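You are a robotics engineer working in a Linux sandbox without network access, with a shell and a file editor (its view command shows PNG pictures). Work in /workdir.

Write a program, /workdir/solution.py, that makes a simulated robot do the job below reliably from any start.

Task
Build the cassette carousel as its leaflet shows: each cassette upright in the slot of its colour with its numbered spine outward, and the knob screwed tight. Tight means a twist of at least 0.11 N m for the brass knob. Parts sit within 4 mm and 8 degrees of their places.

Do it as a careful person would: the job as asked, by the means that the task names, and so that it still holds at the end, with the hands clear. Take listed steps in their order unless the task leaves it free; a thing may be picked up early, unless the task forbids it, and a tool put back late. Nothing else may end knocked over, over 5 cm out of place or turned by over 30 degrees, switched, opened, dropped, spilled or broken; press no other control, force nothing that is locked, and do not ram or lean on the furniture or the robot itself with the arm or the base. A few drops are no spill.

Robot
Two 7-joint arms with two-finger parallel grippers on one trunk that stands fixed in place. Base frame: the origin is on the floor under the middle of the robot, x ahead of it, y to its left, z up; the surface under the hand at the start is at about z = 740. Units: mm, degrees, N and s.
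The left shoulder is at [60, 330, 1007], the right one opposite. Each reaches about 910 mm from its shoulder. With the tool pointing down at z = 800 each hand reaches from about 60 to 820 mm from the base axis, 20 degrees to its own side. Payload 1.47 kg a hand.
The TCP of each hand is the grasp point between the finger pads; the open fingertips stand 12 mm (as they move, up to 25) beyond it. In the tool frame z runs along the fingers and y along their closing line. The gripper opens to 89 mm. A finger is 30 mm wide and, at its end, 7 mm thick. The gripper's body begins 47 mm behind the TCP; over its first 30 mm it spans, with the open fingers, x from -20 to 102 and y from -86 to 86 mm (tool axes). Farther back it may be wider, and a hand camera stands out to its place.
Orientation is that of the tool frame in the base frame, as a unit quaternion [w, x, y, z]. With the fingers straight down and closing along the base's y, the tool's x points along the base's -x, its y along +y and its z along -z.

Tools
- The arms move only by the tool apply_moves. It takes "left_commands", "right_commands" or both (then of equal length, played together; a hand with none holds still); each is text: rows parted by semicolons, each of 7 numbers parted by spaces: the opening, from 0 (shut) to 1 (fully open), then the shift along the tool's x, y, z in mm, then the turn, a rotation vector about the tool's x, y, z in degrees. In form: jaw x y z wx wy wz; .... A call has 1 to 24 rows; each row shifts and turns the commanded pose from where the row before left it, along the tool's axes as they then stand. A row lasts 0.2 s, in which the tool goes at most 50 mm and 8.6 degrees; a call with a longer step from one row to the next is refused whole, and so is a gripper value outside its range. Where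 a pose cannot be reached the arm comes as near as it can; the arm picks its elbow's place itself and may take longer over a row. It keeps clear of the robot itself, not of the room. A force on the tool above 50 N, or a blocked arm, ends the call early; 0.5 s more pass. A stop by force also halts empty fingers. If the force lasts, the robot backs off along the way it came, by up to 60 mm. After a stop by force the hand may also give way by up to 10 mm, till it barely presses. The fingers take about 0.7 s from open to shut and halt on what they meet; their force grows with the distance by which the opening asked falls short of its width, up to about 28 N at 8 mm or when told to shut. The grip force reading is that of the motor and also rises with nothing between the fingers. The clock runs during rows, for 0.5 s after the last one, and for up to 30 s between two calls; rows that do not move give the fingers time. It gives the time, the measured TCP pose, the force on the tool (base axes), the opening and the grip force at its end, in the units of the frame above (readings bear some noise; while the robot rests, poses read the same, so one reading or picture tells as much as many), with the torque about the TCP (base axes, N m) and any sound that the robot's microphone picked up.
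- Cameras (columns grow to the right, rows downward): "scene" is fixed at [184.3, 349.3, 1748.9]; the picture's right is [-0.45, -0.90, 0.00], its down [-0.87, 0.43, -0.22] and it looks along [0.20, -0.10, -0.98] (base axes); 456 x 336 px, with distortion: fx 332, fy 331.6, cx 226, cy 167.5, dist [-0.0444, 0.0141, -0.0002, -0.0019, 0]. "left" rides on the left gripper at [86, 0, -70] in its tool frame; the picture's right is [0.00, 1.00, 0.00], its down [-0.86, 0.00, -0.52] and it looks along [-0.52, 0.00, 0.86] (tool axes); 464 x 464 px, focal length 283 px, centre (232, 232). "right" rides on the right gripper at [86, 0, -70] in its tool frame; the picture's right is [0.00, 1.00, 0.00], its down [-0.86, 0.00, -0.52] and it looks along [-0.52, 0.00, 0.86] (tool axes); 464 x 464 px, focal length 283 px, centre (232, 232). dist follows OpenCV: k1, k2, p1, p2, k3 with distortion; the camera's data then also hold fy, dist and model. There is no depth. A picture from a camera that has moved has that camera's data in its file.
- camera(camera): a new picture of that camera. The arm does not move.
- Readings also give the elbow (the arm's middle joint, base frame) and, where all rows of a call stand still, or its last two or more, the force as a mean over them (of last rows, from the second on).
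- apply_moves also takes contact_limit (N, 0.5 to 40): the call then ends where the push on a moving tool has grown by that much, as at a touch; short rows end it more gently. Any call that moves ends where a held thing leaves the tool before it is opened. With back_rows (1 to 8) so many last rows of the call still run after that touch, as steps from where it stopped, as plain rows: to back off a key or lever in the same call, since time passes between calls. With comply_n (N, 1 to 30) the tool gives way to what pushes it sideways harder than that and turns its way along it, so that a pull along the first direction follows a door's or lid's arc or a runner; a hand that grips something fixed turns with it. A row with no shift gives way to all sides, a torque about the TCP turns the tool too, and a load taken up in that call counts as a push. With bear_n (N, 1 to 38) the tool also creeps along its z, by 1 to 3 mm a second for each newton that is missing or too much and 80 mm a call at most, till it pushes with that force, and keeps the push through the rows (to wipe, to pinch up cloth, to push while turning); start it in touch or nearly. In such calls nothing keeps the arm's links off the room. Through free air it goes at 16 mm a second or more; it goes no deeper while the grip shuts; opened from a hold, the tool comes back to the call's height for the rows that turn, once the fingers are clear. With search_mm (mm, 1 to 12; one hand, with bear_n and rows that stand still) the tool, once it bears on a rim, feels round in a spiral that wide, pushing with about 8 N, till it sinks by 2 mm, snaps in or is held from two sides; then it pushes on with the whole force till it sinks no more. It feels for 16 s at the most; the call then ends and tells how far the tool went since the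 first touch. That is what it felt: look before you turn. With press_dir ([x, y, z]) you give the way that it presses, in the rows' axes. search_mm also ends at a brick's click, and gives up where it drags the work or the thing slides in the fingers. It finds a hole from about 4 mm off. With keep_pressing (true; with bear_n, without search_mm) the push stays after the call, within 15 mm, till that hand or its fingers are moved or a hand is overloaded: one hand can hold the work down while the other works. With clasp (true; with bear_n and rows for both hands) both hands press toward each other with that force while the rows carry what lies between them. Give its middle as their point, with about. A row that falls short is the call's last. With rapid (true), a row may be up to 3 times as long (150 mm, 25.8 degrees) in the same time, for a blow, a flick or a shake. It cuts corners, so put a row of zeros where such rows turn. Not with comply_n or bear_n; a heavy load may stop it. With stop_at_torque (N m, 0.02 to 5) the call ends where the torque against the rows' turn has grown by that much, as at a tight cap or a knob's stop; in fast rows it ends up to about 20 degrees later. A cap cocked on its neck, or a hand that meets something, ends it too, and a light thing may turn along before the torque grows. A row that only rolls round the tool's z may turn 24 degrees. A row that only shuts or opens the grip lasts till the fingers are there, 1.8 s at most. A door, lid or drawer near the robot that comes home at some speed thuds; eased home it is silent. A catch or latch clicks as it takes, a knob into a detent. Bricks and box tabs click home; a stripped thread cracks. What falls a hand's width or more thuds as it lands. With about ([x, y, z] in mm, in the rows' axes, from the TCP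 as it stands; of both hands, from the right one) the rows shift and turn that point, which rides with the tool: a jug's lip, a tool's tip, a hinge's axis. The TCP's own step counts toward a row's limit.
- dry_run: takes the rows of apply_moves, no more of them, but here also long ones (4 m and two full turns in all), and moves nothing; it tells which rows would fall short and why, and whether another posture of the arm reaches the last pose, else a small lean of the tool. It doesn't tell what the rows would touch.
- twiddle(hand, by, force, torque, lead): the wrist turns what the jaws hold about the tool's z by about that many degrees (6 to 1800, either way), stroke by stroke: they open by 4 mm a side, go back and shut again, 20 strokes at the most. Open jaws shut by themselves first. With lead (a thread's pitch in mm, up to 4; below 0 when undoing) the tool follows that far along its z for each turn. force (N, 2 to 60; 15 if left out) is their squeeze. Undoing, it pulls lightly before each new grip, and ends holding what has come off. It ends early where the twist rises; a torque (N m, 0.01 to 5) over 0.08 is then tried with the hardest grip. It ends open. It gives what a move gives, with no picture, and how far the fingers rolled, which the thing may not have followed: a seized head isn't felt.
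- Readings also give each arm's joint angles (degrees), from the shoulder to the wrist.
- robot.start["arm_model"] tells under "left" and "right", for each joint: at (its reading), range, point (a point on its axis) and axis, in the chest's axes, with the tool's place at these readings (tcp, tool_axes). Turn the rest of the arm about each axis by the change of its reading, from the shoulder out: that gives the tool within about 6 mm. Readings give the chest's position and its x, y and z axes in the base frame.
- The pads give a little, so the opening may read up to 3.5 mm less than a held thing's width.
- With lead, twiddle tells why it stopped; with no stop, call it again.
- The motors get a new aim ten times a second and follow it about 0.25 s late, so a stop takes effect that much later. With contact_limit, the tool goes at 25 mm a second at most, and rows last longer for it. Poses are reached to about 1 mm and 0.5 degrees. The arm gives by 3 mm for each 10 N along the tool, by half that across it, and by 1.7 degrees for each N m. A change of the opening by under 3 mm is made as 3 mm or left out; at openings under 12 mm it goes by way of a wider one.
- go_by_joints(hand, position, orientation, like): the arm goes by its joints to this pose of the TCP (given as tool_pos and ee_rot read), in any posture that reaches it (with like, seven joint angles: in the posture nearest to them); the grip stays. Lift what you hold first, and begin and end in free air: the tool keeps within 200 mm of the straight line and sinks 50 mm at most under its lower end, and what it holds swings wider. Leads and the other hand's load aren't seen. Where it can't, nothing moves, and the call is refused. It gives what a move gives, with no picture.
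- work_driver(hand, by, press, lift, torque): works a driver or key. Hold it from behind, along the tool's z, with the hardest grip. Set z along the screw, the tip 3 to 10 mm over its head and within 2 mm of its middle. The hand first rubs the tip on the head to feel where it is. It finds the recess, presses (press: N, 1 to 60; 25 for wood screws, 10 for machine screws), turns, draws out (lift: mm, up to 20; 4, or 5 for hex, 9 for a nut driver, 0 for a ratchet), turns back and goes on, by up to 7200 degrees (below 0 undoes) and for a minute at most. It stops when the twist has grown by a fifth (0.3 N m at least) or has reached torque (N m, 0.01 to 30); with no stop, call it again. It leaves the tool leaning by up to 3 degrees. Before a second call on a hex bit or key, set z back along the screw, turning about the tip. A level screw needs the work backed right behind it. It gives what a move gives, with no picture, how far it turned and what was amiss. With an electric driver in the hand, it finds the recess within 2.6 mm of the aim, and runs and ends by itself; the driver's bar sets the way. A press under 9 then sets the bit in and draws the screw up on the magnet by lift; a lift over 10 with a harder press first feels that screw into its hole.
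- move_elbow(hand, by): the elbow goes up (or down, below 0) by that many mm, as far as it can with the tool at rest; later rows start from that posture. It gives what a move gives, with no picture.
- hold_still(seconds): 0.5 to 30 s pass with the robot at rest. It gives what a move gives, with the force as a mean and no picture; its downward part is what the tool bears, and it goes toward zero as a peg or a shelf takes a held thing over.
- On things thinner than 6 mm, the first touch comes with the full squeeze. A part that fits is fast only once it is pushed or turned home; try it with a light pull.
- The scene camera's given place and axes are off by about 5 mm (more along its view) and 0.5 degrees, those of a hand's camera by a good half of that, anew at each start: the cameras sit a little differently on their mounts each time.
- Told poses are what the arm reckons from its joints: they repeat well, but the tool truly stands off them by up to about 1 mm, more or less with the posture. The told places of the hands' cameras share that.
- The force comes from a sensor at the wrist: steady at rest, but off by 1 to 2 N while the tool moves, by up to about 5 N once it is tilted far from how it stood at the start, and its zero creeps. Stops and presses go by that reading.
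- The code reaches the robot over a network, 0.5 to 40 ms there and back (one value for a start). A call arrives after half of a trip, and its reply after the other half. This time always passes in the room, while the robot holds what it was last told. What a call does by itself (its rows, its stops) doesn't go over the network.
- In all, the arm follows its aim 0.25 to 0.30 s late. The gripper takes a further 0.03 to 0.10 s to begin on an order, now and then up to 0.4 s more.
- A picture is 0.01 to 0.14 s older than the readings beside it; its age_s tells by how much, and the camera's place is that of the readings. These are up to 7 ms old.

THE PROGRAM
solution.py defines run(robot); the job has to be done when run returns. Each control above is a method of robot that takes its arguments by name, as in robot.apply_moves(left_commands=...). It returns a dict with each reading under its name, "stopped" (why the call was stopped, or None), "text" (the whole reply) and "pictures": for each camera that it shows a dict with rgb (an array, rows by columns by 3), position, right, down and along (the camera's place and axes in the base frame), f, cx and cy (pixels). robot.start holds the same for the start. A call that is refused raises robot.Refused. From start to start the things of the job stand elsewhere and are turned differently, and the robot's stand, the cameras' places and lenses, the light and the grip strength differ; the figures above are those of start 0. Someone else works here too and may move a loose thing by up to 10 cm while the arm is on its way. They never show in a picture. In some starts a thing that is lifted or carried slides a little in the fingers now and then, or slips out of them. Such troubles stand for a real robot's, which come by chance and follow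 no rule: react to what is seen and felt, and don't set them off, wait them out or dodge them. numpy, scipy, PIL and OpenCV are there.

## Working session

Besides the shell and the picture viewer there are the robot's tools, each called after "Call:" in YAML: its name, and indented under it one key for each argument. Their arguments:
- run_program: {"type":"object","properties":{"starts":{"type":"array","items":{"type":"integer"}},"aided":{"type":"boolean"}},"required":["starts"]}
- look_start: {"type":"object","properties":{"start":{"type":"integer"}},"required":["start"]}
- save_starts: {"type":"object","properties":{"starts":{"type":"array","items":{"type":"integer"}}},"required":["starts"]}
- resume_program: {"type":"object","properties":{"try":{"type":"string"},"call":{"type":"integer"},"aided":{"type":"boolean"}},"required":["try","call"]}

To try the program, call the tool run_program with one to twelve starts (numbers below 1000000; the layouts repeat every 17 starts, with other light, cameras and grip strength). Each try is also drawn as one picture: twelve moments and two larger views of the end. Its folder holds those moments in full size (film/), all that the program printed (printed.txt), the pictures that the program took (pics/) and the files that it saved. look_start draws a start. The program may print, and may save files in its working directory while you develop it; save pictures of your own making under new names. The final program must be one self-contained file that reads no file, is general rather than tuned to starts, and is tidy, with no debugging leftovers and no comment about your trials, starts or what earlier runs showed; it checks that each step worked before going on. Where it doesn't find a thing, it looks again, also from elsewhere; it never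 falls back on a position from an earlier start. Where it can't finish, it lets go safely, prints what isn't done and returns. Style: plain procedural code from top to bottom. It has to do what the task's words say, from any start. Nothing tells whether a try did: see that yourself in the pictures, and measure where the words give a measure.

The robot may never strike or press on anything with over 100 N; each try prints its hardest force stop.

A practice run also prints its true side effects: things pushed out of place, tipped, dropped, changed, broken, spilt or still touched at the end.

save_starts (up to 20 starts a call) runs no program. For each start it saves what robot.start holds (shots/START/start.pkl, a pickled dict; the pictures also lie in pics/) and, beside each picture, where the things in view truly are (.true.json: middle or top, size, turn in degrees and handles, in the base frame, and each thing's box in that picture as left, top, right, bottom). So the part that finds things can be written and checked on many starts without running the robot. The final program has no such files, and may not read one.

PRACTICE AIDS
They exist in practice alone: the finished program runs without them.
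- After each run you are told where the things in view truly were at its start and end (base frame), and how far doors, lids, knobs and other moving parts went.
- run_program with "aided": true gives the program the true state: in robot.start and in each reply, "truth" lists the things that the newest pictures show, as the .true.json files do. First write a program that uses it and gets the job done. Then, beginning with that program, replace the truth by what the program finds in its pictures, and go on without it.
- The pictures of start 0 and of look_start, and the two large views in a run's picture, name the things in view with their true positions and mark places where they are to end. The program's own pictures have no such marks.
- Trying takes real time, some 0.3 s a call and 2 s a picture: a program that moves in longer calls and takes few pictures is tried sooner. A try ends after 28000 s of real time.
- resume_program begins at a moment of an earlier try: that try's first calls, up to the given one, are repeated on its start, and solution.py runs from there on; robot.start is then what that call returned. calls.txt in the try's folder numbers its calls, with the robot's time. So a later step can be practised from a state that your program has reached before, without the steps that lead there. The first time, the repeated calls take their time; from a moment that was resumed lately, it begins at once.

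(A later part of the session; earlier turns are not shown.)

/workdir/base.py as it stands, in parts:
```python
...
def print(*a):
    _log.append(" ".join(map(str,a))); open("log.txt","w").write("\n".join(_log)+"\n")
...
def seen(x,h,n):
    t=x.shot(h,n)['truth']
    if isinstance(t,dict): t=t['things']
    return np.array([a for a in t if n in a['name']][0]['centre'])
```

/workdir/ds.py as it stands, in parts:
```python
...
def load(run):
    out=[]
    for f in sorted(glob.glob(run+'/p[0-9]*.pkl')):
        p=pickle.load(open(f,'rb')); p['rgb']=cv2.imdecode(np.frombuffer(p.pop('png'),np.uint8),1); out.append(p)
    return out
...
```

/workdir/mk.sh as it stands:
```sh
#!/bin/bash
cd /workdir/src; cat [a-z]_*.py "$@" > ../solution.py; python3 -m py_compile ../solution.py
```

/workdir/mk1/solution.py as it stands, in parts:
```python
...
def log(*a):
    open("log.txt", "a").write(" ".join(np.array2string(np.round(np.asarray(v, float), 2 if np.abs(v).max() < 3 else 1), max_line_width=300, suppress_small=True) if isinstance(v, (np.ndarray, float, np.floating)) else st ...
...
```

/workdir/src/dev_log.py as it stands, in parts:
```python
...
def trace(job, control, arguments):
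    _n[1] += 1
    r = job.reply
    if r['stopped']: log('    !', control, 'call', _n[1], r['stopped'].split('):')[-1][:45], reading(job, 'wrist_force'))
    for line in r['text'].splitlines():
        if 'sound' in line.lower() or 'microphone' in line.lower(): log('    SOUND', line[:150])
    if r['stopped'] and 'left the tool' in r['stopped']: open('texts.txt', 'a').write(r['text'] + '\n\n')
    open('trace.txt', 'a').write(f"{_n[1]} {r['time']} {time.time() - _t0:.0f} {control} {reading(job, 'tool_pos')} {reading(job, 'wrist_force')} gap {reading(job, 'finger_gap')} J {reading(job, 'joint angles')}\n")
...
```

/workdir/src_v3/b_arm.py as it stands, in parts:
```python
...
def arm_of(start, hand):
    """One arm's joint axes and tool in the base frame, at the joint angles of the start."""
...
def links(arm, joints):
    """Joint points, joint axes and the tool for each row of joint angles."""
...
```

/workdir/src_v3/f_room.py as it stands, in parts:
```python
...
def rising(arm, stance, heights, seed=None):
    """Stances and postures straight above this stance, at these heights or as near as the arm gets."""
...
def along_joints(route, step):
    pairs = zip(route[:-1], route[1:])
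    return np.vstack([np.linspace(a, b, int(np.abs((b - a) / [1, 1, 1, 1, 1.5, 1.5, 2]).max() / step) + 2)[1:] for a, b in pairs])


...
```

```bash
cd /workdir/runs && grep -v -E "press|sink|skin|stock| pic " 031_start23/log.txt | tail -42 | cut -c1-200; tail -52 031_start23/trace.txt | cut -c1-170
```

```text
  travel [458.3 301.6 921.5 130.1 -20.1  -0.1] to [694.6 280.3 955.7 276.4 -12.   -0. ] up 921.5 via 0 cost 0. least 43.1
  relocate foot 0.93 [702.  214.2 740. ] -38.9 moved [-0.07  0.26]
  relocate foot 0.98 [702.4 214.6 740. ] 12.5 moved [0.42 0.38]
  travel [641.9 241.  955.4 -24.4 -11.7  -0.3] to [500.9 250.7 923.2 309.5   0.    0. ] up 955.4 via 0 cost 0. least 40.2
  relocate yellow 1.34 [501.  250.9 740. ] 129.3 moved [0.08 0.2 ]
  picked yellow [501.  250.9 847.3 309.3   0.    0. ] gap 16.6
  travel [500.9 250.8 859.9 -50.6  -0.1   0. ] to [ 688.1  279.1 1014.6  -77.5   -0.1   -0. ] up 1059.9 via 0 cost 10. least 39.2
    ! apply_moves call 404  the held thing left the tool; the commanded  [-0.5  1.  -0.5]
TROUBLE the yellow left the fingers
  travel [ 500.7  250.8 1013.   -50.5   -0.1    0.2] to [ 449.7  148.5 1080.   -25.     0.     0. ] up 1013. via 0 cost 0. least 144.6
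  travel [ 389.3  123.1 1037.4  -60.7   19.9    0.1] to [542.9 139.7 915.4 220.    0.    0. ] up 1037.4 via 0 cost 0. least 118.9
  travel [543.5 139.8 916.2 220.4   0.1  -0.3] to [633.8 155.8 915.4 340.    0.    0. ] up 955.4 via 0 cost 2. least 44.4
  travel [633.3 155.  915.1 -19.9   0.2  -0.2] to [574.5 226.5 915.4 100.    0.    0. ] up 955.1 via 0 cost 2. least 45.
  spine [] [3.1 2.6 3. ]
  examined yellow 1.24 [571.5 187.4 774.5] lean 89.6 x [-0.    0.01  1.  ]
== yellow 608.8
foot [702.2 215.1 740. ] spare 1.08 reach 652.4
  regrasp yellow 23.7 [562.4 205.7 802.3 -63.6 -30.   -0. ] 16.6 lean 0 tilt 59.6 tried 0
  travel [574.6 226.6 915.8 100.    0.1   0.1] to [562.4 205.6 886.6 -63.6 -30.   -0. ] up 946.6 via 0 cost 3. least 45.9
  relocate yellow 1.54 [547.2 236.3 774.1] 122.9 moved [-0.11  0.07]
  picked yellow [562.3 205.7 802.3 -63.7 -30.   -0. ] gap 16.6
  travel [561.8 206.5 848.1 -63.8 -30.1  -0.1] to [561.6  40.  799.2   0.   59.7   0. ] up 1099.2 via 0 cost 15. least 23.7
    ! apply_moves call 462  the force on the tool passed its limit at 62 [0.4 0.1 3.4]
TROUBLE the hand met something on its way
  travel [567.7  38.6 820.1   0.3  61.4   0.7] to [571.6  40.  799.2   0.   59.7   0. ] up 820.1 via 0 cost 0. least 23.5
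    ! apply_moves call 464  the force on the tool passed its limit at 66 [-1.   0.5  4.5]
TROUBLE the hand met something on its way
  travel [574.5  37.4 819.5   0.4  61.6   0.6] to [553.3  19.7 799.2 340.   59.7   0. ] up 819.5 via 0 cost 0. least 23.
    ! apply_moves call 466  the force on the tool passed its limit at 59 [ 0.5 -0.2  1.5]
TROUBLE the hand met something on its way
  travel [560.4  19.2 818.9 -19.5  62.1   0.5] to [563.3  19.7 799.2 340.   59.7   0. ] up 818.9 via 0 cost 0. least 23.
    ! apply_moves call 468  the force on the tool passed its limit at 62 [-0.1 -0.1  2.5]
TROUBLE the hand met something on its way
  travel [568.   17.1 818.5 -20.   61.9   0.4] to [563.3  19.7 799.2 340.   59.7   0. ] up 818.5 via 0 cost 0. least 23.
    ! apply_moves call 470  the force on the tool passed its limit at 57 [ 0.  -0.3  2. ]
TROUBLE the hand met something on its way
  travel [568.2  17.3 817.7 -19.7  61.6   0.3] to [563.3  19.7 799.2 340.   59.7   0. ] up 817.7 via 0 cost 0. least 23.
    ! apply_moves call 473  the force on the tool passed its limit at 60 [ 0.7 -0.2 -0.2]
    ! apply_moves call 474  the force on the tool changed by as much as  [0.3 0.  0.5]
    ! apply_moves call 475  the force on the tool changed by as much as  [0.4 0.  1. ]
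  travel [ 568.6   17.9 1016.8  -20.1   61.4    0.3] to [ 449.7  148.5 1080.   -25.     0.     0. ] up 1016.8 via 0 cost 0. least 100.8
DONE ['yellow', 'orange', 'red', 'pink', 'purple', 'blue', 'teal', 'crown', 'knob', 'tightening the knob']
434 600.3 599 go_by_joints [634.4 156.1 955.8] [-0.2  0.2  0. ] gap 88.8 J [16.8 26.2  0.  83.8  0.2 70.2 -3.1]
435 601.3 600 apply_moves [633.4 154.9 915.3] [-0.2  0.3 -0.4] gap 88.8 J [17.  27.3  0.  88.9 -0.1 63.6 -2.9]
436 602.1 600 apply_moves [633.3 155.  915.1] [-0.1  0.2 -0.4] gap 88.8 J [17.  27.3  0.  88.9 -0.1 63.6 -2.9]
438 603.2 602 apply_moves [633.3 155.2 954.6] [-0.4  0.5 -0.7] gap 88.8 J [16.9 25.7  0.1 84.8 -0.1 69.3 -2.9]
439 605.1 603 go_by_joints [606.3 191.6 956.7] [-0.4  0.7 -0.3] gap 88.8 J [14.3 18.3  0.  95.1 -0.2 66.5 54.3]
440 607.0 604 go_by_joints [574.1 226.5 955. ] [-0.3  0.3 -0.4] gap 88.8 J [ 13.8  10.9  -2.6 105.6   0.4  63.5 111. ]
441 608.0 605 apply_moves [574.6 226.5 915.4] [-0.6  0.2  0.1] gap 88.8 J [ 13.8  13.2  -2.6 109.2   0.6  57.5 110.9]
442 608.8 605 apply_moves [574.6 226.6 915.8] [-0.4  0.1  0.1] gap 88.8 J [ 13.8  13.1  -2.6 109.3   0.6  57.5 110.9]
444 614.6 613 apply_moves [574.6 226.6 915.8] [-0.2  0.2 -0.1] gap 31.8 J [ 13.8  13.2  -2.6 109.2   0.6  57.5 110.9]
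445 615.7 614 apply_moves [574.5 226.6 946. ] [ 0.   0.5 -0.8] gap 31.8 J [ 13.8  11.4  -2.6 106.5   0.5  62.1 111. ]
446 617.5 615 go_by_joints [569.  214.6 941.1] [-0.4  0.7 -0.9] gap 31.8 J [16.6 17.2 -1.5 98.1 -5.9 72.6 61.3]
447 619.2 616 go_by_joints [565.3 208.6 940.3] [-0.3  0.4 -0.4] gap 31.8 J [ 18.4  23.    1.1  90.1 -13.3  82.6  12.4]
448 620.9 617 go_by_joints [562.8 205.3 946.4] [ 0.   0.6 -0.7] gap 31.8 J [ 22.7  28.7   0.4  81.9 -19.1  92.7 -37.8]
449 621.9 617 apply_moves [562.  206.1 887.2] [ 0.2  0.1 -0.2] gap 31.8 J [ 22.3  31.7   0.4  87.1 -19.3  85.3 -34.7]
450 622.7 618 apply_moves [561.6 206.2 886.7] [-0.2  0.3 -0.2] gap 31.8 J [ 22.3  31.6   0.4  87.2 -19.3  85.2 -34.7]
452 623.8 619 apply_moves [562.3 205.4 846.8] [0.  0.6 0.1] gap 31.8 J [ 22.1  34.3   0.5  89.7 -19.9  80.2 -33.4]
453 626.0 620 apply_moves [562.6 205.7 807.1] [-0.3  0.2 -0.6] gap 31.8 J [ 21.9  37.6   0.5  91.1 -20.4  75.6 -32. ]
454 627.1 621 apply_moves [562.5 205.9 802.7] [-0.2  0.   0.1] gap 31.8 J [ 21.9  38.    0.5  91.3 -20.4  75.1 -31.8]
455 628.3 621 apply_moves [562.5 205.9 802.8] [ 0.  -0.2  0.2] gap 16.6 J [ 21.9  38.    0.5  91.3 -20.4  75.1 -31.8]
456 631.3 624 apply_moves [561.8 206.5 848.1] [-0.2  0.3 -1.2] gap 16.6 J [ 21.9  34.    0.7  90.  -20.   80.2 -33.5]
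457 634.3 627 apply_moves [ 561.9  207.6 1098.3] [-0.2  0.  -1.4] gap 16.6 J [ 23.8  32.    0.2  52.3 -21.2 117.9 -45.7]
458 635.9 629 go_by_joints [567.6  31.5 906.5] [ 0.   0.5 -1. ] gap 16.6 J [ 52.6  35.7 -22.9  80.   -2.2  75.3 -23.1]
459 637.5 630 go_by_joints [558.5 -19.1 834.7] [ 0.2  0.2 -1. ] gap 16.6 J [ 82.8  39.4 -48.5 107.3  16.1  33.1  -0.3]
460 639.2 632 go_by_joints [561.6  40.4 959.1] [ 0.9 -0.5 -0.5] gap 16.6 J [114.4  45.  -75.4 134.6  40.6  -8.9  18.4]
461 640.9 633 apply_moves [566.8  38.3 824.1] [-1.1  0.2 39.1] gap 16.6 J [ 93.1  56.5 -48.4 130.9  41.2 -29.6  30.1]
462 641.9 634 apply_moves [567.7  38.6 820.1] [0.4 0.1 3.4] gap 16.6 J [ 92.4  55.6 -48.  130.7  40.6 -28.4  29.4]
463 643.3 636 go_by_joints [573.6  37.  820.2] [-5.3 -0.4 36.4] gap 16.6 J [ 73.2  47.2 -25.8 124.   56.  -40.1   1.9]
464 644.2 637 apply_moves [574.5  37.4 819.5] [-1.   0.5  4.5] gap 16.6 J [ 73.2  47.  -25.8 123.8  56.7 -39.5   1.2]
465 645.8 638 go_by_joints [560.7  19.5 819.9] [ 5.3  3.3 28.7] gap 16.6 J [ 41.6  39.9   0.  133.   23.8 -55.5  -3. ]
466 646.9 640 apply_moves [560.4  19.2 818.9] [ 0.5 -0.2  1.5] gap 16.6 J [ 41.2  39.9   0.2 133.1  23.3 -55.7  -2.7]
467 647.9 641 go_by_joints [567.1  17.  819.1] [-3.   1.7 22.1] gap 16.6 J [ 4.090e+01  4.020e+01 -1.000e-01  1.318e+02  2.270e+01 -5.430e+01
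 -3.000e+00]
468 648.9 642 apply_moves [568.   17.1 818.5] [-0.1 -0.1  2.5] gap 16.6 J [ 4.070e+01  4.030e+01 -1.000e-01  1.318e+02  2.230e+01 -5.460e+01
 -2.900e+00]
469 649.8 643 go_by_joints [568.1  17.  818.4] [ 0.   2.1 35.3] gap 16.6 J [ 4.090e+01  4.050e+01 -1.000e-01  1.316e+02  2.280e+01 -5.450e+01
 -3.100e+00]
470 651.0 644 apply_moves [568.2  17.3 817.7] [ 0.  -0.3  2. ] gap 16.6 J [ 4.070e+01  4.030e+01 -1.000e-01  1.317e+02  2.250e+01 -5.410e+01
 -3.100e+00]
471 652.0 645 go_by_joints [568.9  17.  817.6] [-3.4  1.4 23.2] gap 16.6 J [ 4.070e+01  4.040e+01 -1.000e-01  1.315e+02  2.270e+01 -5.400e+01
 -3.100e+00]
472 652.8 646 apply_moves [568.4  17.3 816.7] [ 2.3  0.7 48. ] gap 16.6 J [ 4.050e+01  4.070e+01 -1.000e-01  1.315e+02  2.190e+01 -5.450e+01
 -3.000e+00]
473 653.6 647 apply_moves [568.5  17.5 816. ] [ 0.7 -0.2 -0.2] gap 16.6 J [ 40.4  40.3   0.  131.7  22.  -53.7  -3.1]
474 654.7 648 apply_moves [569.   17.6 816.1] [0.3 0.  0.5] gap 16.6 J [ 40.4  40.4   0.  131.6  22.  -53.8  -3.1]
475 655.8 649 apply_moves [568.9  17.7 816.1] [0.4 0.  1. ] gap 16.6 J [ 40.4  40.3   0.  131.6  22.  -53.8  -3.1]
476 656.8 650 apply_moves [568.8  17.7 816. ] [0.3 0.  0.3] gap 31.8 J [ 40.4  40.3   0.  131.6  22.  -53.8  -3.1]
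477 659.2 651 apply_moves [569.1  18.  936.4] [0.6 0.  0.1] gap 31.8 J [ 44.5  18.8  -2.3 136.   31.4 -38.4 -13.6]
478 660.6 652 apply_moves [ 568.6   17.9 1016.8] [ 0.6 -0.1  0.2] gap 31.8 J [ 52.3   8.   -7.1 131.3  51.8 -27.4 -34.6]
479 662.1 652 go_by_joints [ 555.1  -30.  1036. ] [ 0.5  0.5 -0.6] gap 31.8 J [ 47.4   2.2  -9.4 123.6  35.2   8.9 -23.6]
480 663.6 653 go_by_joints [ 509.2   15.8 1051.3] [-0.2 -0.2 -0.1] gap 31.8 J [ 25.6  -4.    5.4 116.5  18.7  44.5 -13. ]
481 665.1 654 go_by_joints [ 449.9  148.5 1080. ] [-0.1  0.   0. ] gap 31.8 J [ 14.8  -9.7   9.1 108.7   1.7  80.7  -1.5]
482 665.9 654 apply_moves [ 450.   148.5 1080.1] [-0.5  0.1 -0.2] gap 31.8 J [ 14.8  -9.6   9.1 108.5   1.6  80.9  -1.6]
```

```bash
cd /workdir/runs && ls 031_start23 | grep -v pkl; ls 031_start23/film; cat 031_start23/printed.txt | tail -30 | cut -c1-300; cat 031_start23/texts.txt | cut -c1-300 | head -40
```

```text
calls.txt
film
film.png
log.txt
pics
printed.txt
solution.py
texts.txt
trace.txt
00_0s.png
01_23s.png
02_70s.png
03_105s.png
04_131s.png
05_164s.png
06_209s.png
07_260s.png
08_325s.png
09_448s.png
10_553s.png
11_666s.png
time: 121.2
left_tool_pos: [701.0, 215.8, 887.8]
left_ee_rot: [0.001, 0.574, 0.819, -0.005]
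left_wrist_force: [-1.3, 0.1, 1.3]
left_torque: [-0.03, 0.01, 0.01]
left_finger_gap: 22.6
left_grasp_force: 0.1
left_joint angles: [10.5, 40.5, -0.9, 72.3, 1.2, 67.4, 119.4]
left_elbow: [286.2, 289.1, 1196.0]
right_tool_pos: [439.6, -399.8, 1099.9]
right_ee_rot: [0.001, 0.434, 0.901, 0.0]
right_wrist_force: [0.1, 0.1, -0.2]
right_torque: [-0.01, 0.0, 0.0]
right_finger_gap: 88.8
right_grasp_force: 0.1
right_joint angles: [8.1, -18.4, -15.1, 113.1, -4.8, 84.7, -134.5]
right_elbow: [18.0, -350.1, 1301.0]
left joints allow a turn about the tool's z of: [320.0, -60.0]
chest position: [0.0, 0.2, 1007.0]
chest axes: [[1.0, 0.0, 0.0], [0.0, 1.0, 0.0], [0.0, 0.0, 1.0]]
stopped in row 2 (left hand): the held thing left the tool; the commanded pose is now the measured one

time: 244.3
left_tool_pos: [680.9, -43.0, 893.9]
left_ee_rot: [0.201, 0.669, 0.684, -0.209]
left_wrist_force: [-0.4, 0.2, -2.3]
left_torque: [-0.14, -0.04, 0.02]
left_finger_gap: 0.0
left_grasp_force: 22.4
left_joint angles: [22.2, 46.8, 1.2, 68.1, 36.6, 56.9, 96.0]
left_elbow: [290.0, 235.0, 1169.1]
right_tool_pos: [440.0, -400.2, 1100.7]
right_ee_rot: [0.002, 0.434, 0.901, 0.001]
right_wrist_force: [-0.1, 0.1, 0.4]
right_torque: [-0.03, -0.02, 0.01]
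right_finger_gap: 88.8
right_grasp_force: 0.1
right_joint angles: [8.1, -18.5, -15.2, 113.0, -4.8, 84.6, -134.5]
right_elbow: [17.1, -350.0, 1300.9]
chest position: [0.3, -0.0, 1007.0]
```

View /workdir/runs/031_start23/film.png

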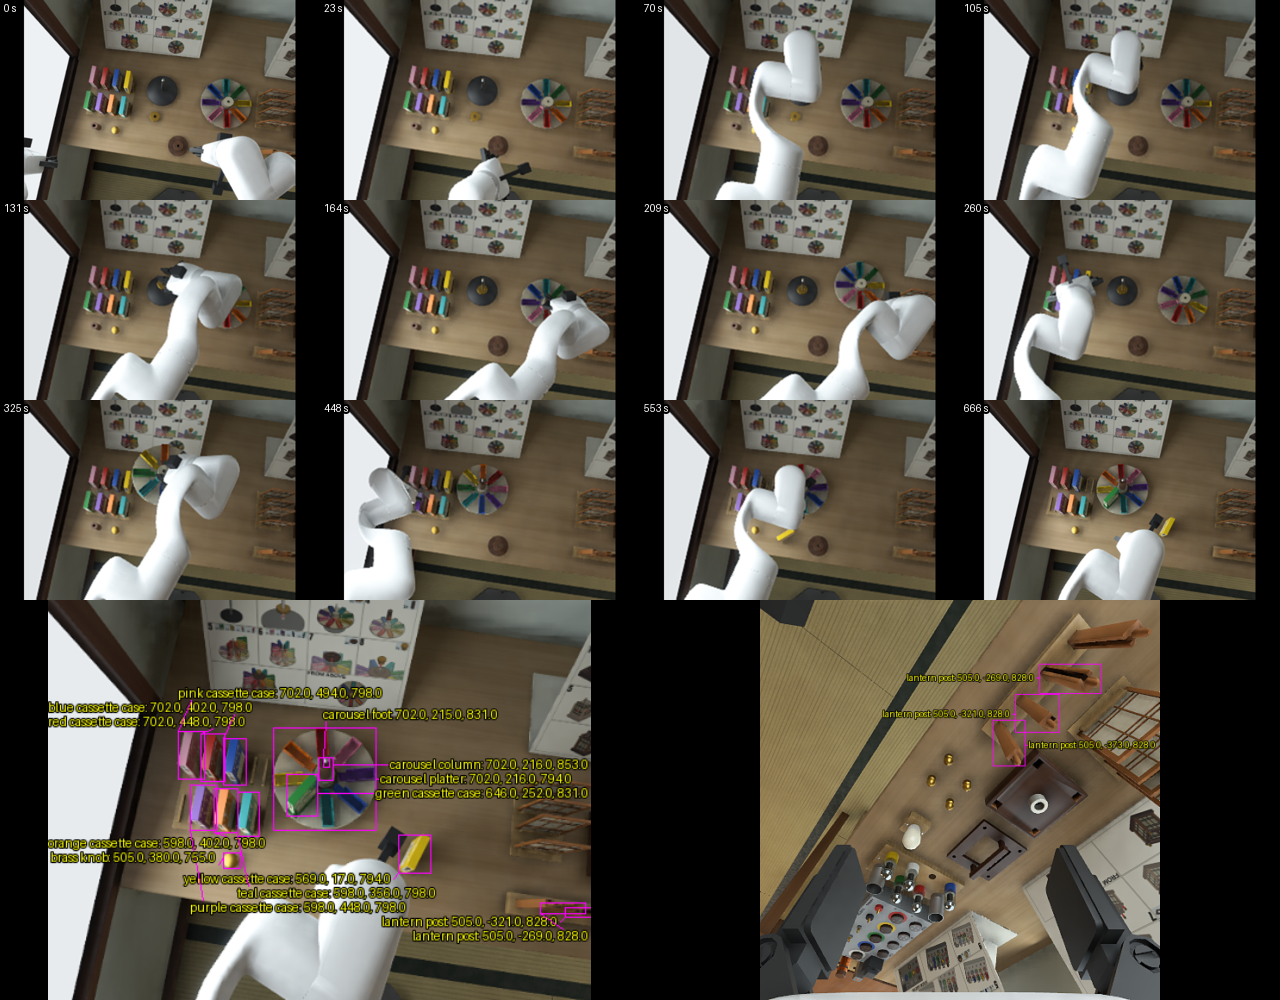

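```bash
cd /workdir && ./mk.sh dev_log.py && cat t20.py | head -40; sed -n 160,172p runs/031_start23/calls.txt | cut -c1-420; grep -n -i "refus" runs/031_start2[056]/calls.txt | head -20 | cut -c1-400
```

```text
from ds import *
import sys
def one(f):
    p=pickle.load(open(f if f.endswith('pkl') else f'runs/{f}.pkl','rb')); p['rgb']=cv2.imdecode(np.frombuffer(p.pop('png'),np.uint8),1); return p
if __name__=='__main__':
    ims=[]
    for f in sys.argv[1:]:
        p=one(f); j=p['job']; v=mkview(p,j['lens']); im=draw(v,[(S.SHAPES[j['held']],v.tool@j['grip'])],2)
        ims.append(im[250:850,264:664] if j['held']!='platter' else cv2.resize(im,(600,600))[:,100:500])
    show(ims,4)
160 228.6 s apply_moves
161 228.7 s camera
162 230.8 s apply_moves
163 232.4 s apply_moves
164 233.8 s apply_moves
165 235.6 s apply_moves
166 236.9 s apply_moves
167 240.8 s apply_moves
168 243.1 s go_by_joints
169 244.3 s go_by_joints
170 246.1 s apply_moves
171 247.0 s apply_moves
172 248.9 s go_by_joints
```

```bash
cd /workdir && cat mock.py | head -150; grep -l "refused" runs/*/log.txt
```

```text
import sys,pickle,numpy as np,time,os
import solution as S
from ds import short,tpose
L=pickle.load(open('lay.pkl','rb')); OUT=[]
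S.log=lambda *a: OUT.append(' '.join(str(np.round(v,1)) if isinstance(v,(np.ndarray,float,np.floating)) else str(v) for v in a))
S.trace=lambda *a:None
class Robot:
    class Refused(Exception): pass
    def __init__(s,k):
        s.start=pickle.load(open(f'shots/{k}/start.pkl','rb')); s.r=dict(s.start); s.arms={h:S.arm_of(s.start,h) for h in('left','right')}; s.n=0; s.r['stopped']=None; s.r['text']='rose to the torque'
    def put(s,h,T,q):
        x,y,z,w=S.Rotation.from_matrix(T[:3,:3]).as_quat(); s.r[h+'_tool_pos']=T[:3,3].copy(); s.r[h+'_ee_rot']=[w,x,y,z]; s.r[h+'_joint angles']=q; s.n+=1; s.r['time']=s.n; return dict(s.r)
    def job(s,h): return S.SimpleNamespace(reply=s.r,arm=s.arms[h])
    def apply_moves(s,left_commands=None,right_commands=None,**k):
        h='left' if left_commands else 'right'; T=S.measured_pose(s.job(h))
        for row in (left_commands or right_commands).split(';'):
            v=np.array(row.split(),float); assert np.linalg.norm(v[1:4])<=50 and np.linalg.norm(v[4:])<=8.6,v
            D=np.eye(4); D[:3,3]=v[1:4]; D[:3,:3]=S.Rotation.from_rotvec(v[4:],degrees=True).as_matrix(); T=T@D
        s.r[h+'_finger_gap']=max(v[0]*89,s.width if v[0]==0 else 0); q=np.array(s.r[h+'_joint angles'],float)
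        s.put(h,T,q); st=S.stance_now(s.job(h)); q,room=S.postures(s.arms[h],st[None],q[None])
        if room[0]<-6 and h=='left': OUT.append(f'WARN reach {np.round(st)} {np.round(q[0])} {room[0]:.0f}')
        return s.put(h,T,q[0])
    def go_by_joints(s,hand,position,orientation,like):
        T=np.eye(4); T[:3,3]=position; w,x,y,z=orientation; T[:3,:3]=S.Rotation.from_quat([x,y,z,w]).as_matrix(); return s.put(hand,T,np.array(like))
    def twiddle(s,**k): return {**s.r,'stopped':'rose to the torque','fingers rolled':20}
def layout(k,seed):
    d={short(n):a for n,a in L[k].items()}; P={n:tpose(d[n]) for n in S.ORDER if n in d}
    for n,(a,dx,dy) in dict(orange=('teal',0,46),purple=('teal',0,92),green=('teal',0,138),yellow=('teal',104,0),blue=('teal',104,46),red=('teal',104,92)).items(): P[n]=S.pose_at([dx,dy,0])@P[a]
    rack=S.pose_at(np.mean([P[c][:3,3] for c in S.SLOTS],0)*[1,1,0]+[0,0,740])
    lf={0:(610,151,-3),7:(646,121,2),8:(923,66,3)}.get(k,(rack[0,3]+205,P['foot'][1,3]-10,0))
    return P,rack,S.pose_at([lf[0],lf[1],740],lf[2])
def run(k,seed=0):
    R=Robot(k); OUT.clear()
    def survey(job):
        R.j=job; P,rack,leaf=layout(k,seed); R.edge=rack[0,3]-235; job.poses=P; job.fixtures=S.fixtures(leaf,rack,P['platter'],job.arm.shoulder); job.table_edge=rack[0,3]-234
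        if 0<seed<10:
            g=np.random.default_rng(seed*100+k); n=g.choice(['foot','platter','bearing','column','crown','knob'])
            for _ in range(200):
                p=S.pose_at(S.level(g.uniform(0,360))*g.uniform(50,100))@P[n]
                if S.plan_distance(p[:3,3],S.obstacles(job,[n])).min()>S.SHAPES[n].radius+5 and p[0,3]>rack[0,3]-235+S.SHAPES[n].radius*.5: P[n]=p; OUT.append(f'MOVED {n} {np.round(p[:2,3])}'); break
            P['platter']=P['platter']@S.pose_at([0,0,0],g.uniform(0,360))
        st=np.array([450,130,1040,-30,0.,0]); S.swing_to(job,S.postures(job.arm,st[None])[0][0])
    S.survey=survey
    S.look=lambda job:S.SimpleNamespace(tool=S.measured_pose(job))
    def rel(job,name): return True,S.look(job)
    pk=getattr(S,'_pk',S.pick); S._pk=pk
    def pick(job,name,stance,width): R.width=width; return pk(job,name,stance,width)
    S.pick=pick; S.inspect=lambda job:S.look_at(job,job.poses['foot'][:3,3]+130*S.UP,290,(-110,0,110),tilt=10); S.take_stock=lambda job:None
    def search(job,name,spots):
        job.lost.discard(name); p=job.poses[name]; S.set_gap(job,89); OUT.append(f'VIEWS {len(S.look_at(job,spots[0],270,(-120,0,120),tilt=0))}')
        if name in S.EITHER_WAY_UP and S.lean_of(p)>90: p=p@S.pose_at(S.SHAPES[name].height*S.UP,0,180)
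        if S.lean_of(p)<(62 if name in('crown','bearing') else 15): p=S.pose_at([*S.middle_of(name,p)[:2],740],S.azimuth(p[:3,0]))
        job.poses[name]=S.pose_at([0,0,740-S.placed(p,S.SHAPES[name].corners)[:,2].min()])@p
    S.search=search
    dg=getattr(S,'_dg',S.drag); S._dg=dg
    def drag(job,name):
        way=S.plan_drag(job,name); W=S.drags(job,name); dg(job,name)
        st=S.placed(S.tool_pose(way[0]),[-12,0,S.fingertip(0)]); en=S.placed(S.tool_pose(way[1]),[-12,0,S.fingertip(0)])
        job.poses[name]=min(W,key=lambda w:np.linalg.norm(w[0]-st)+np.linalg.norm(w[1]-en))[2]; OUT.append(f'WARN dragged {name}')
    S.drag=drag
    fp=getattr(S,'_fp',S.fit_part); S._fp=fp
    def fit_part(job,name):
        if name in R.drops:
            R.drops.remove(name); g=R.g; m=S.SHAPES[name]
            for _ in range(300):
                if name in S.SLOTS: o=[S.pose_at([0,0,0],0,0,90),S.pose_at([0,0,0],0,0,90),S.pose_at([0,0,0],0,90),S.pose_at([0,0,0],0,180)][g.integers(4)]
                else: o=S.pose_at([0,0,0],0,g.choice(dict(column=[90],knob=[74,90,180],crown=[180],bearing=[90])[name]))
                p=S.pose_at([0,0,0],g.uniform(0,360))@o@S.pose_at(-m.height/2*S.UP); c=S.placed(p,m.corners)
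                p=S.pose_at([*(job.poses[name][:2,3]+g.normal(0,90,2)),740-c[:,2].min()])@p; c=S.placed(p,m.edges[:,0])
                if S.plan_distance(c,S.obstacles(job,[name])).min()>0 and (seed<20 or S.plan_regrasp(job,name,p,())) and p[0,3]>R.edge+25: break
            job.poses[name]=p; OUT.append(f'DROP {name} {np.round(S.middle_of(name,p))} {S.lean_of(p):.0f}')
        fp(job,name)
    S.fit_part=fit_part; R.g=np.random.default_rng(seed*100+k); R.drops=list(R.g.choice(S.SLOTS,2,replace=False))+[R.g.choice(['column','column','knob','knob','crown','bearing'])] if seed>=10 else []
    S.relocate=rel; S.refine=lambda m,p,*a,**k:(1.,p); S.check_grip=lambda *a:True; S.blockers_for=lambda *a:[]
    def sink(job,seat,entry): S.shift(job,[0,0,seat-S.pose_of(job,job.held)[2,3]],20); OUT.append(f'SEAT {job.held} {np.round(S.stance_now(job))}'); return seat,np.zeros(2)
    def press(job,point,bottom): b=max(bottom,772); S.shift(job,[0,0,b-S.placed(S.measured_pose(job),point)[2]],20); return b
    S.sink=sink; S.press_down=press; R.width=0
    tp=getattr(S,'_tp',S.turn_platter); S._tp=tp
    def turn(job,a): OUT.append(f'TURN {a:.0f}'); tp(job,a)
    S.turn_platter=turn
    so=sys.stdout; sys.stdout=open(os.devnull,'w'); t=time.time()
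    try: S._run(R)
    finally: sys.stdout=so
    least=[float(l.split()[-1]) for l in OUT if 'least' in l]
    print(k,seed,'calls',R.n,f'{time.time()-t:.0f}s','least',min(least,default=0),'via',sum('via 2' in l for l in OUT),list(dict.fromkeys(l for l in OUT if l.startswith(('WARN','STOP','MOVED','TROUBLE'))))[:3],OUT[-1][:22],'turns',[l[5:] for l in OUT if l.startswith('TURN')],
      're',' '.join(l.split()[1][:3]+':'+l.split('[')[1].split(']')[0].split()[4].rstrip('.')+'>'+l.split()[-3]+'/'+l.split()[-5] for l in OUT if 'regrasp' in l)[:170],flush=True)
    return R.j
def top(job,label=''):
    import cv2
    im=np.full((480,420,3),255,np.uint8); ys,xs=np.mgrid[:480,:420]; P=np.dstack([1000-2*xs*1.0,0*xs,0*xs]); P[...,0]=120+2*xs; P[...,1]=660-2*ys
    pr=S.obstacles(job); pr=pr[np.argsort(pr[:,6])]
    for p in pr:
        m=S.plan_distance(P,p[None])[...,0]<0; im[m]=np.clip(220-(p[6]-740)*1.1,40,220)
    r=np.hypot(P[...,0]-60,P[...,1]-330); im[(abs(r-620)<1)|(abs(r-780)<1)]=(0,160,0)
    im[(P[...,0]<job.table_edge)&((xs+ys)%8==0)]=(255,200,150)
    for n in job.poses:
        if n not in job.built and (S.lean_of(job.poses[n])>3 or n in job.lost):
            c=S.placed(job.poses[n],S.SHAPES[n].corners); px=lambda c:np.int32(np.c_[(c[:,0]-120)/2,(660-c[:,1])/2])
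            cv2.polylines(im,[cv2.convexHull(px(c))],True,(0,0,255),2); t=px(S.placed(job.poses[n],[[0,0,S.SHAPES[n].height]]))[0]; cv2.circle(im,tuple(map(int,t)),4,(255,0,0),-1)
    cv2.putText(im,label,(5,470),0,.6,(0,0,200),2); return im
def sheet(ims,n=4,f='v/m.png'):
    import cv2
    ims=ims+[ims[0]*0]*(-len(ims)%n); cv2.imwrite(f,np.vstack([np.hstack(ims[i:i+n]) for i in range(0,len(ims),n)]))
if __name__=='__main__':
    seed=int(sys.argv[1])
    bad=[]
    for k in map(int,sys.argv[2:]) if len(sys.argv)>2 else range(17):
        j=run(k,seed)
        if S.not_done(j): bad.append(top(j,f'{k} {S.not_done(j)[0]}'))
    if bad: sheet(bad[:12],f=f'v/bad{seed}.png')
    if len(sys.argv)==3: open('v/mock.txt','w').write('\n'.join(OUT))
runs/031_start19/log.txt
runs/031_start20/log.txt
runs/031_start23/log.txt
runs/031_start25/log.txt
runs/031_start26/log.txt
```

```bash
cd /workdir && cat > r1.py <<'EOF'
import re,pickle,numpy as np,solution as S
np.set_printoptions(precision=1,suppress=True,linewidth=200)
start=pickle.load(open('shots/0/start.pkl','rb')); arm=S.arm_of(start,'left'); print(arm.limits.T)
def arr(s): return np.array(s.split(),float)
for s in (23,25,26,20,19):
    L=open(f'runs/031_start{s}/log.txt').read().splitlines(); T=re.findall(r'(\d+) [\d.]+ \d+ (\w+) \[([^\]]*)\] \[[^\]]*\] gap [\d.]+ J \[([^\]]*)\]',open(f'runs/031_start{s}/trace.txt').read())
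    P=np.array([arr(t[2]) for t in T]); J=np.array([arr(t[3]) for t in T]); seen=set()
    for i,l in enumerate(L):
        if l.startswith('TROUBLE') and 'refused' in l:
            k=max(j for j in range(i) if 'travel' in L[j]); a,b=[arr(x) for x in re.findall(r'\[([^\]]*)\]',L[k])]; up=float(L[k].split('up ')[1].split()[0]); via=int(L[k].split('via ')[1][0])
            if tuple(b) in seen: continue
            seen.add(tuple(b))
            n=np.argmin(np.linalg.norm(P-[*a[:2],up],axis=1)+0.001*np.arange(len(P)))
            print('==',s,L[k]); 
            for m in range(n,n+3): print('   did',T[m][0],T[m][1],P[m],J[m])
            last=S.rising(arm,b,np.arange(min(a[2],b[2]),up+1,20))[1][-1]
            for q in S.along_joints([J[n],last],35.):
                c=S.links(arm,q[None]); print('   step',q,c.tcp[0],'z',c.tool[0][:,2],'elbow',c.points[0,3],'wrist',c.points[0,5])
EOF
OMP_NUM_THREADS=1 python3 r1.py
```

```text
[[-175. -116. -175.   -3. -175.  -95. -175.]
 [ 175.  118.  175.  181.  175.  178.  175.]]
== 23   travel [760.1 -21.9 807.7 119.8 -35.    0.1] to [ 699.7  208.5 1000.2  250.   -35.    -0. ] up 1067.7 via 0 cost 15. least 37.2
   did 167 apply_moves [ 760.6  -22.5 1069.4] [ 21.6  52.8  -1.8  33.8  24.9  66.9 136.3]
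   did 168 go_by_joints [710.5 -42.  941.5] [ 22.6  47.7  -0.4  60.   34.7  58.8 106. ]
   did 169 go_by_joints [680.9 -43.  893.9] [22.2 46.8  1.2 68.1 36.6 56.9 96. ]
   step [22.  49.2 -1.4 38.6  9.9 72.9 80.6] [ 744.8   24.7 1044.1] z [ 0.3 -0.3 -0.9] elbow [ 298.   235.  1158.6] wrist [ 613.9  111.  1249.1]
   step [22.5 45.6 -0.9 43.4 -5.  78.8 24.9] [ 729.7   82.6 1033.5] z [ 0.2  0.  -1. ] elbow [ 287.9  236.6 1174.4] wrist [ 604.2  108.8 1257.6]
   step [ 22.9  42.   -0.5  48.2 -20.   84.8 -30.7] [ 714.9  146.  1041.1] z [ 0.2  0.3 -0.9] elbow [ 276.9  238.8 1189.5] wrist [ 593.4  106.8 1265.4]
   step [ 23.3  38.4  -0.   53.  -34.9  90.7 -86.4] [ 699.7  208.5 1067.7] z [ 0.2  0.5 -0.8] elbow [ 265.1  241.5 1203.8] wrist [ 581.4  105.1 1272.5]
== 25   travel [560.9 228.  820.   -6.1  60.5  14.8] to [513.6 438.9 845.8 240.  -46.1  -0. ] up 1000. via 0 cost 9.6 least 35.5
   did 582 apply_moves [ 561.4  227.2 1000.1] [ 12.8  -7.   -5.5 155.8 -11.3 -30.8  22.3]
   did 583 apply_moves [ 561.4  227.5 1005.2] [ 12.8  -8.   -5.6 155.6 -11.7 -29.5  22.6]
   did 584 apply_moves [561.7 227.4 956.6] [ 12.7   2.   -4.9 156.6  -9.  -40.3  20.3]
   step [  1.7 -11.1   1.6 147.3 -33.9   7.1 -30.2] [549.  277.3 953.4] z [ 0.6  0.  -0.8] elbow [  55.   328.6 1304.6] wrist [ 347.8  312.9 1111.2]
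   step [ -9.5 -15.2   8.8 138.7 -56.4  45.  -82.8] [ 513.6  438.9 1000. ] z [ 0.4  0.6 -0.7] elbow [  34.8  317.6 1303.3] wrist [ 362.7  328.3 1177.9]
== 26   travel [538.3 257.5 819.8  -0.3  50.1   0.1] to [448.5 168.3 830.6 280.   50.3   0. ] up 919.8 via 0 cost 5. least 23.2
   did 917 apply_moves [538.2 257.5 920.4] [ 20.6  -1.2   1.1 156.2  37.  -27.9 -19.5]
   did 918 apply_moves [538.3 257.6 930.2] [ 20.7  -3.    1.9 155.4  41.5 -26.2 -23.6]
   did 919 apply_moves [539.2 258.2 882.6] [ 18.5   6.9   0.5 157.2  25.5 -35.4  -9. ]
   step [  5.8  -5.2   6.  150.7  52.5  14.2 -72.3] [489.4 252.  856.8] z [ 0.4 -0.3 -0.9] elbow [  85.   321.8 1303.5] wrist [ 337.7  271.2 1064.9]
   step [  -9.    -9.1   11.   145.1   68.    56.4 -125. ] [448.5 168.3 919.8] z [ 0.1 -0.8 -0.6] elbow [  66.   320.8 1304.4] wrist [ 359.1  317.  1111. ]
== 20   travel [ 485.9 -120.9  809.7  259.6  -19.8   -0.6] to [484.3 -64.3 841.8 340.   70.    0. ] up 989.7 via 0 cost 15. least 35.6
   did 966 apply_moves [ 486.1 -121.8  989.3] [ 52.1  49.4   2.1  40.3 -16.8 103.5 -48.7]
   did 967 go_by_joints [ 415.  -311.7 1033.8] [ 55.3  35.4   3.5  66.   13.8  55.2 -51.4]
   did 968 go_by_joints [ 573.5 -221.4 1022.2] [ 37.6  28.8   8.9  94.6 -25.1   5.  -11. ]
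   step [ 56.2  39.1   0.9  70.8   7.6  52.4 -41.1] [ 437.8 -285.8  947.6] z [ 0.1 -0.3 -0.9] elbow [ 184.9  142.2 1201.4] wrist [ 375.  -149.9 1157.9]
   step [ 60.2  28.7  -0.3 101.3  31.9   1.2 -33.5] [ 456.7 -281.4  964.2] z [ 0.4 -0.7 -0.7] elbow [ 153.1  167.9 1238.7] wrist [ 309.6 -102.2 1077.8]
   step [ 64.3  18.4  -1.5 131.8  56.3 -49.9 -25.8] [484.3 -64.3 989.7] z [ 0.9 -0.3 -0.3] elbow [ 123.   202.5 1268.5] wrist [ 233.2   -8.1 1009.9]
== 20   travel [496.1 344.8 818.7 -15.4  49.7   0.5] to [414.8 195.6 869.1 220.  -40.8  -0. ] up 1118.7 via 0 cost 293.2 least 13.8
   did 1134 apply_moves [ 495.7  346.2 1119.5] [ -39.9  -16.8   13.   119.3 -129.9  -47.3  113.2]
   did 1135 go_by_joints [ 582.4  276.4 1211.7] [ -28.   -20.9   16.3  122.  -103.7  -18.4   59.1]
   did 1136 apply_moves [ 582.  276. 1164.] [-39.3 -24.   27.6 139.6 -57.8 -24.1  15. ]
   step [ -28.5  -21.2   16.7  122.1 -103.6  -18.4   59.4] [ 582.   276.3 1212.4] z [ 1.  -0.1 -0.3] elbow [  15.5  288.5 1298.3] wrist [ 358.   365.8 1304.5]
   step [-17.1 -25.5  20.5 124.8 -77.4  10.4   5.7] [ 590.4  247.7 1259.4] z [ 1.   0.2 -0.2] elbow [ -12.8  288.3 1292.5] wrist [ 338.   277.1 1304.7]
   step [ -5.7 -29.9  24.2 127.6 -51.1  39.3 -48.1] [ 537.3  231.5 1217.7] z [ 0.8  0.4 -0.4] elbow [ -41.8  298.2 1284.8] wrist [ 295.1  200.4 1301.6]
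   step [   5.7  -34.3   27.9  130.4  -24.9   68.2 -101.9] [ 414.8  195.6 1118.7] z [ 0.5  0.4 -0.8] elbow [ -68.3  318.2 1275.2] wrist [ 234.4  141.3 1295.2]
== 20   travel [ 582.4  276.4 1211.7  -21.4   65.8  -43.2] to [421.2 193.3 869.1 280.  -40.8  -0. ] up 1211.7 via 0 cost 5. least 35.5
   did 1135 go_by_joints [ 582.4  276.4 1211.7] [ -28.   -20.9   16.3  122.  -103.7  -18.4   59.1]
   did 1136 apply_moves [ 582.  276. 1164.] [-39.3 -24.   27.6 139.6 -57.8 -24.1  15. ]
   did 1137 apply_moves [ 582.4  274.7 1116.5] [-53.1 -24.3  43.8 147.2 -39.2 -32.5   0.4]
   step [ -5.3 -10.8  10.9 104.8 -80.   30.7  21.4] [ 656.3  322.  1330.2] z [ 0.9  0.4 -0.1] elbow [  56.6  319.7 1304.4] wrist [ 402.2  285.  1356.8]
   step [ 17.5  -0.7   5.4  87.6 -56.3  79.9 -16.4] [ 605.4  306.2 1276.3] z [ 0.5  0.7 -0.5] elbow [ 104.8  310.6 1300.6] wrist [ 415.9  178.9 1396.8]
   step [ 40.2   9.3   0.   70.4 -32.5 129.  -54.1] [ 421.2  193.3 1209.1] z [-0.1  0.6 -0.8] elbow [ 136.   265.8 1287.5] wrist [ 382.7   57.  1424.9]
== 19   travel [ 411.  -306.   970.3  160.1  -19.9   -0. ] to [ 492.8 -312.8 1004.1  300.    30.     0. ] up 970.3 via 0 cost 0. least 24.1
   did 469 apply_moves [ 411.  -306.   970.3] [  64.6   43.9    0.9   58.2  -16.3   64.6 -129.5]
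   did 471 go_by_joints [ 447.  -314.   982.4] [ 61.1  42.9  -1.4  60.5  -5.1  54.9 -68.3]
   did 472 apply_moves [ 446.7 -313.9 1011.2] [ 61.   43.1  -1.1  55.4  -5.1  59.8 -68.8]
   step [ 60.1  42.9   0.5  60.3  -6.6  55.2 -67.8] [ 446.7 -314.   982.3] z [ 0.3 -0.3 -0.9] elbow [ 178.5  123.5 1185.8] wrist [ 351.9 -182.  1182.9]
   step [55.6 41.9  0.  62.4  3.1 45.8 -6. ] [ 492.8 -312.8 1004.1] z [ 0.3 -0.4 -0.9] elbow [ 193.   136.2 1189.8] wrist [ 391.5 -153.3 1180. ]
== 19   travel [ 505.  -308.2  979.8  -79.9   30.     0.3] to [ 412.3 -307.1  970.8  160.   -20.    -0. ] up 990.8 via 0 cost 1. least 30.
   did 546 apply_moves [ 504.9 -308.   990.2] [ 51.   46.6   1.5  55.7  16.2  52.1 -35.1]
   did 547 go_by_joints [ 450.4 -312.   983.1] [ 57.1  45.6   2.5  54.8  -1.   60.  -82.3]
   did 548 apply_moves [ 449.5 -312.  1011.8] [ 57.2  46.4   2.8  48.6  -1.3  65.4 -82.2]
   step [ 58.1  45.5   0.8  54.9   0.5  60.  -82.9] [ 449.7 -312.3  982.5] z [ 0.2 -0.3 -0.9] elbow [ 189.5  120.9 1174.8] wrist [ 372.3 -178.7 1189.3]
   step [  65.2   44.4    0.    54.   -15.2   67.9 -130.8] [ 412.3 -307.1  990.8] z [ 0.3 -0.1 -0.9] elbow [ 161.9  109.7 1179.4] wrist [ 308.9 -208.2 1205.7]
```

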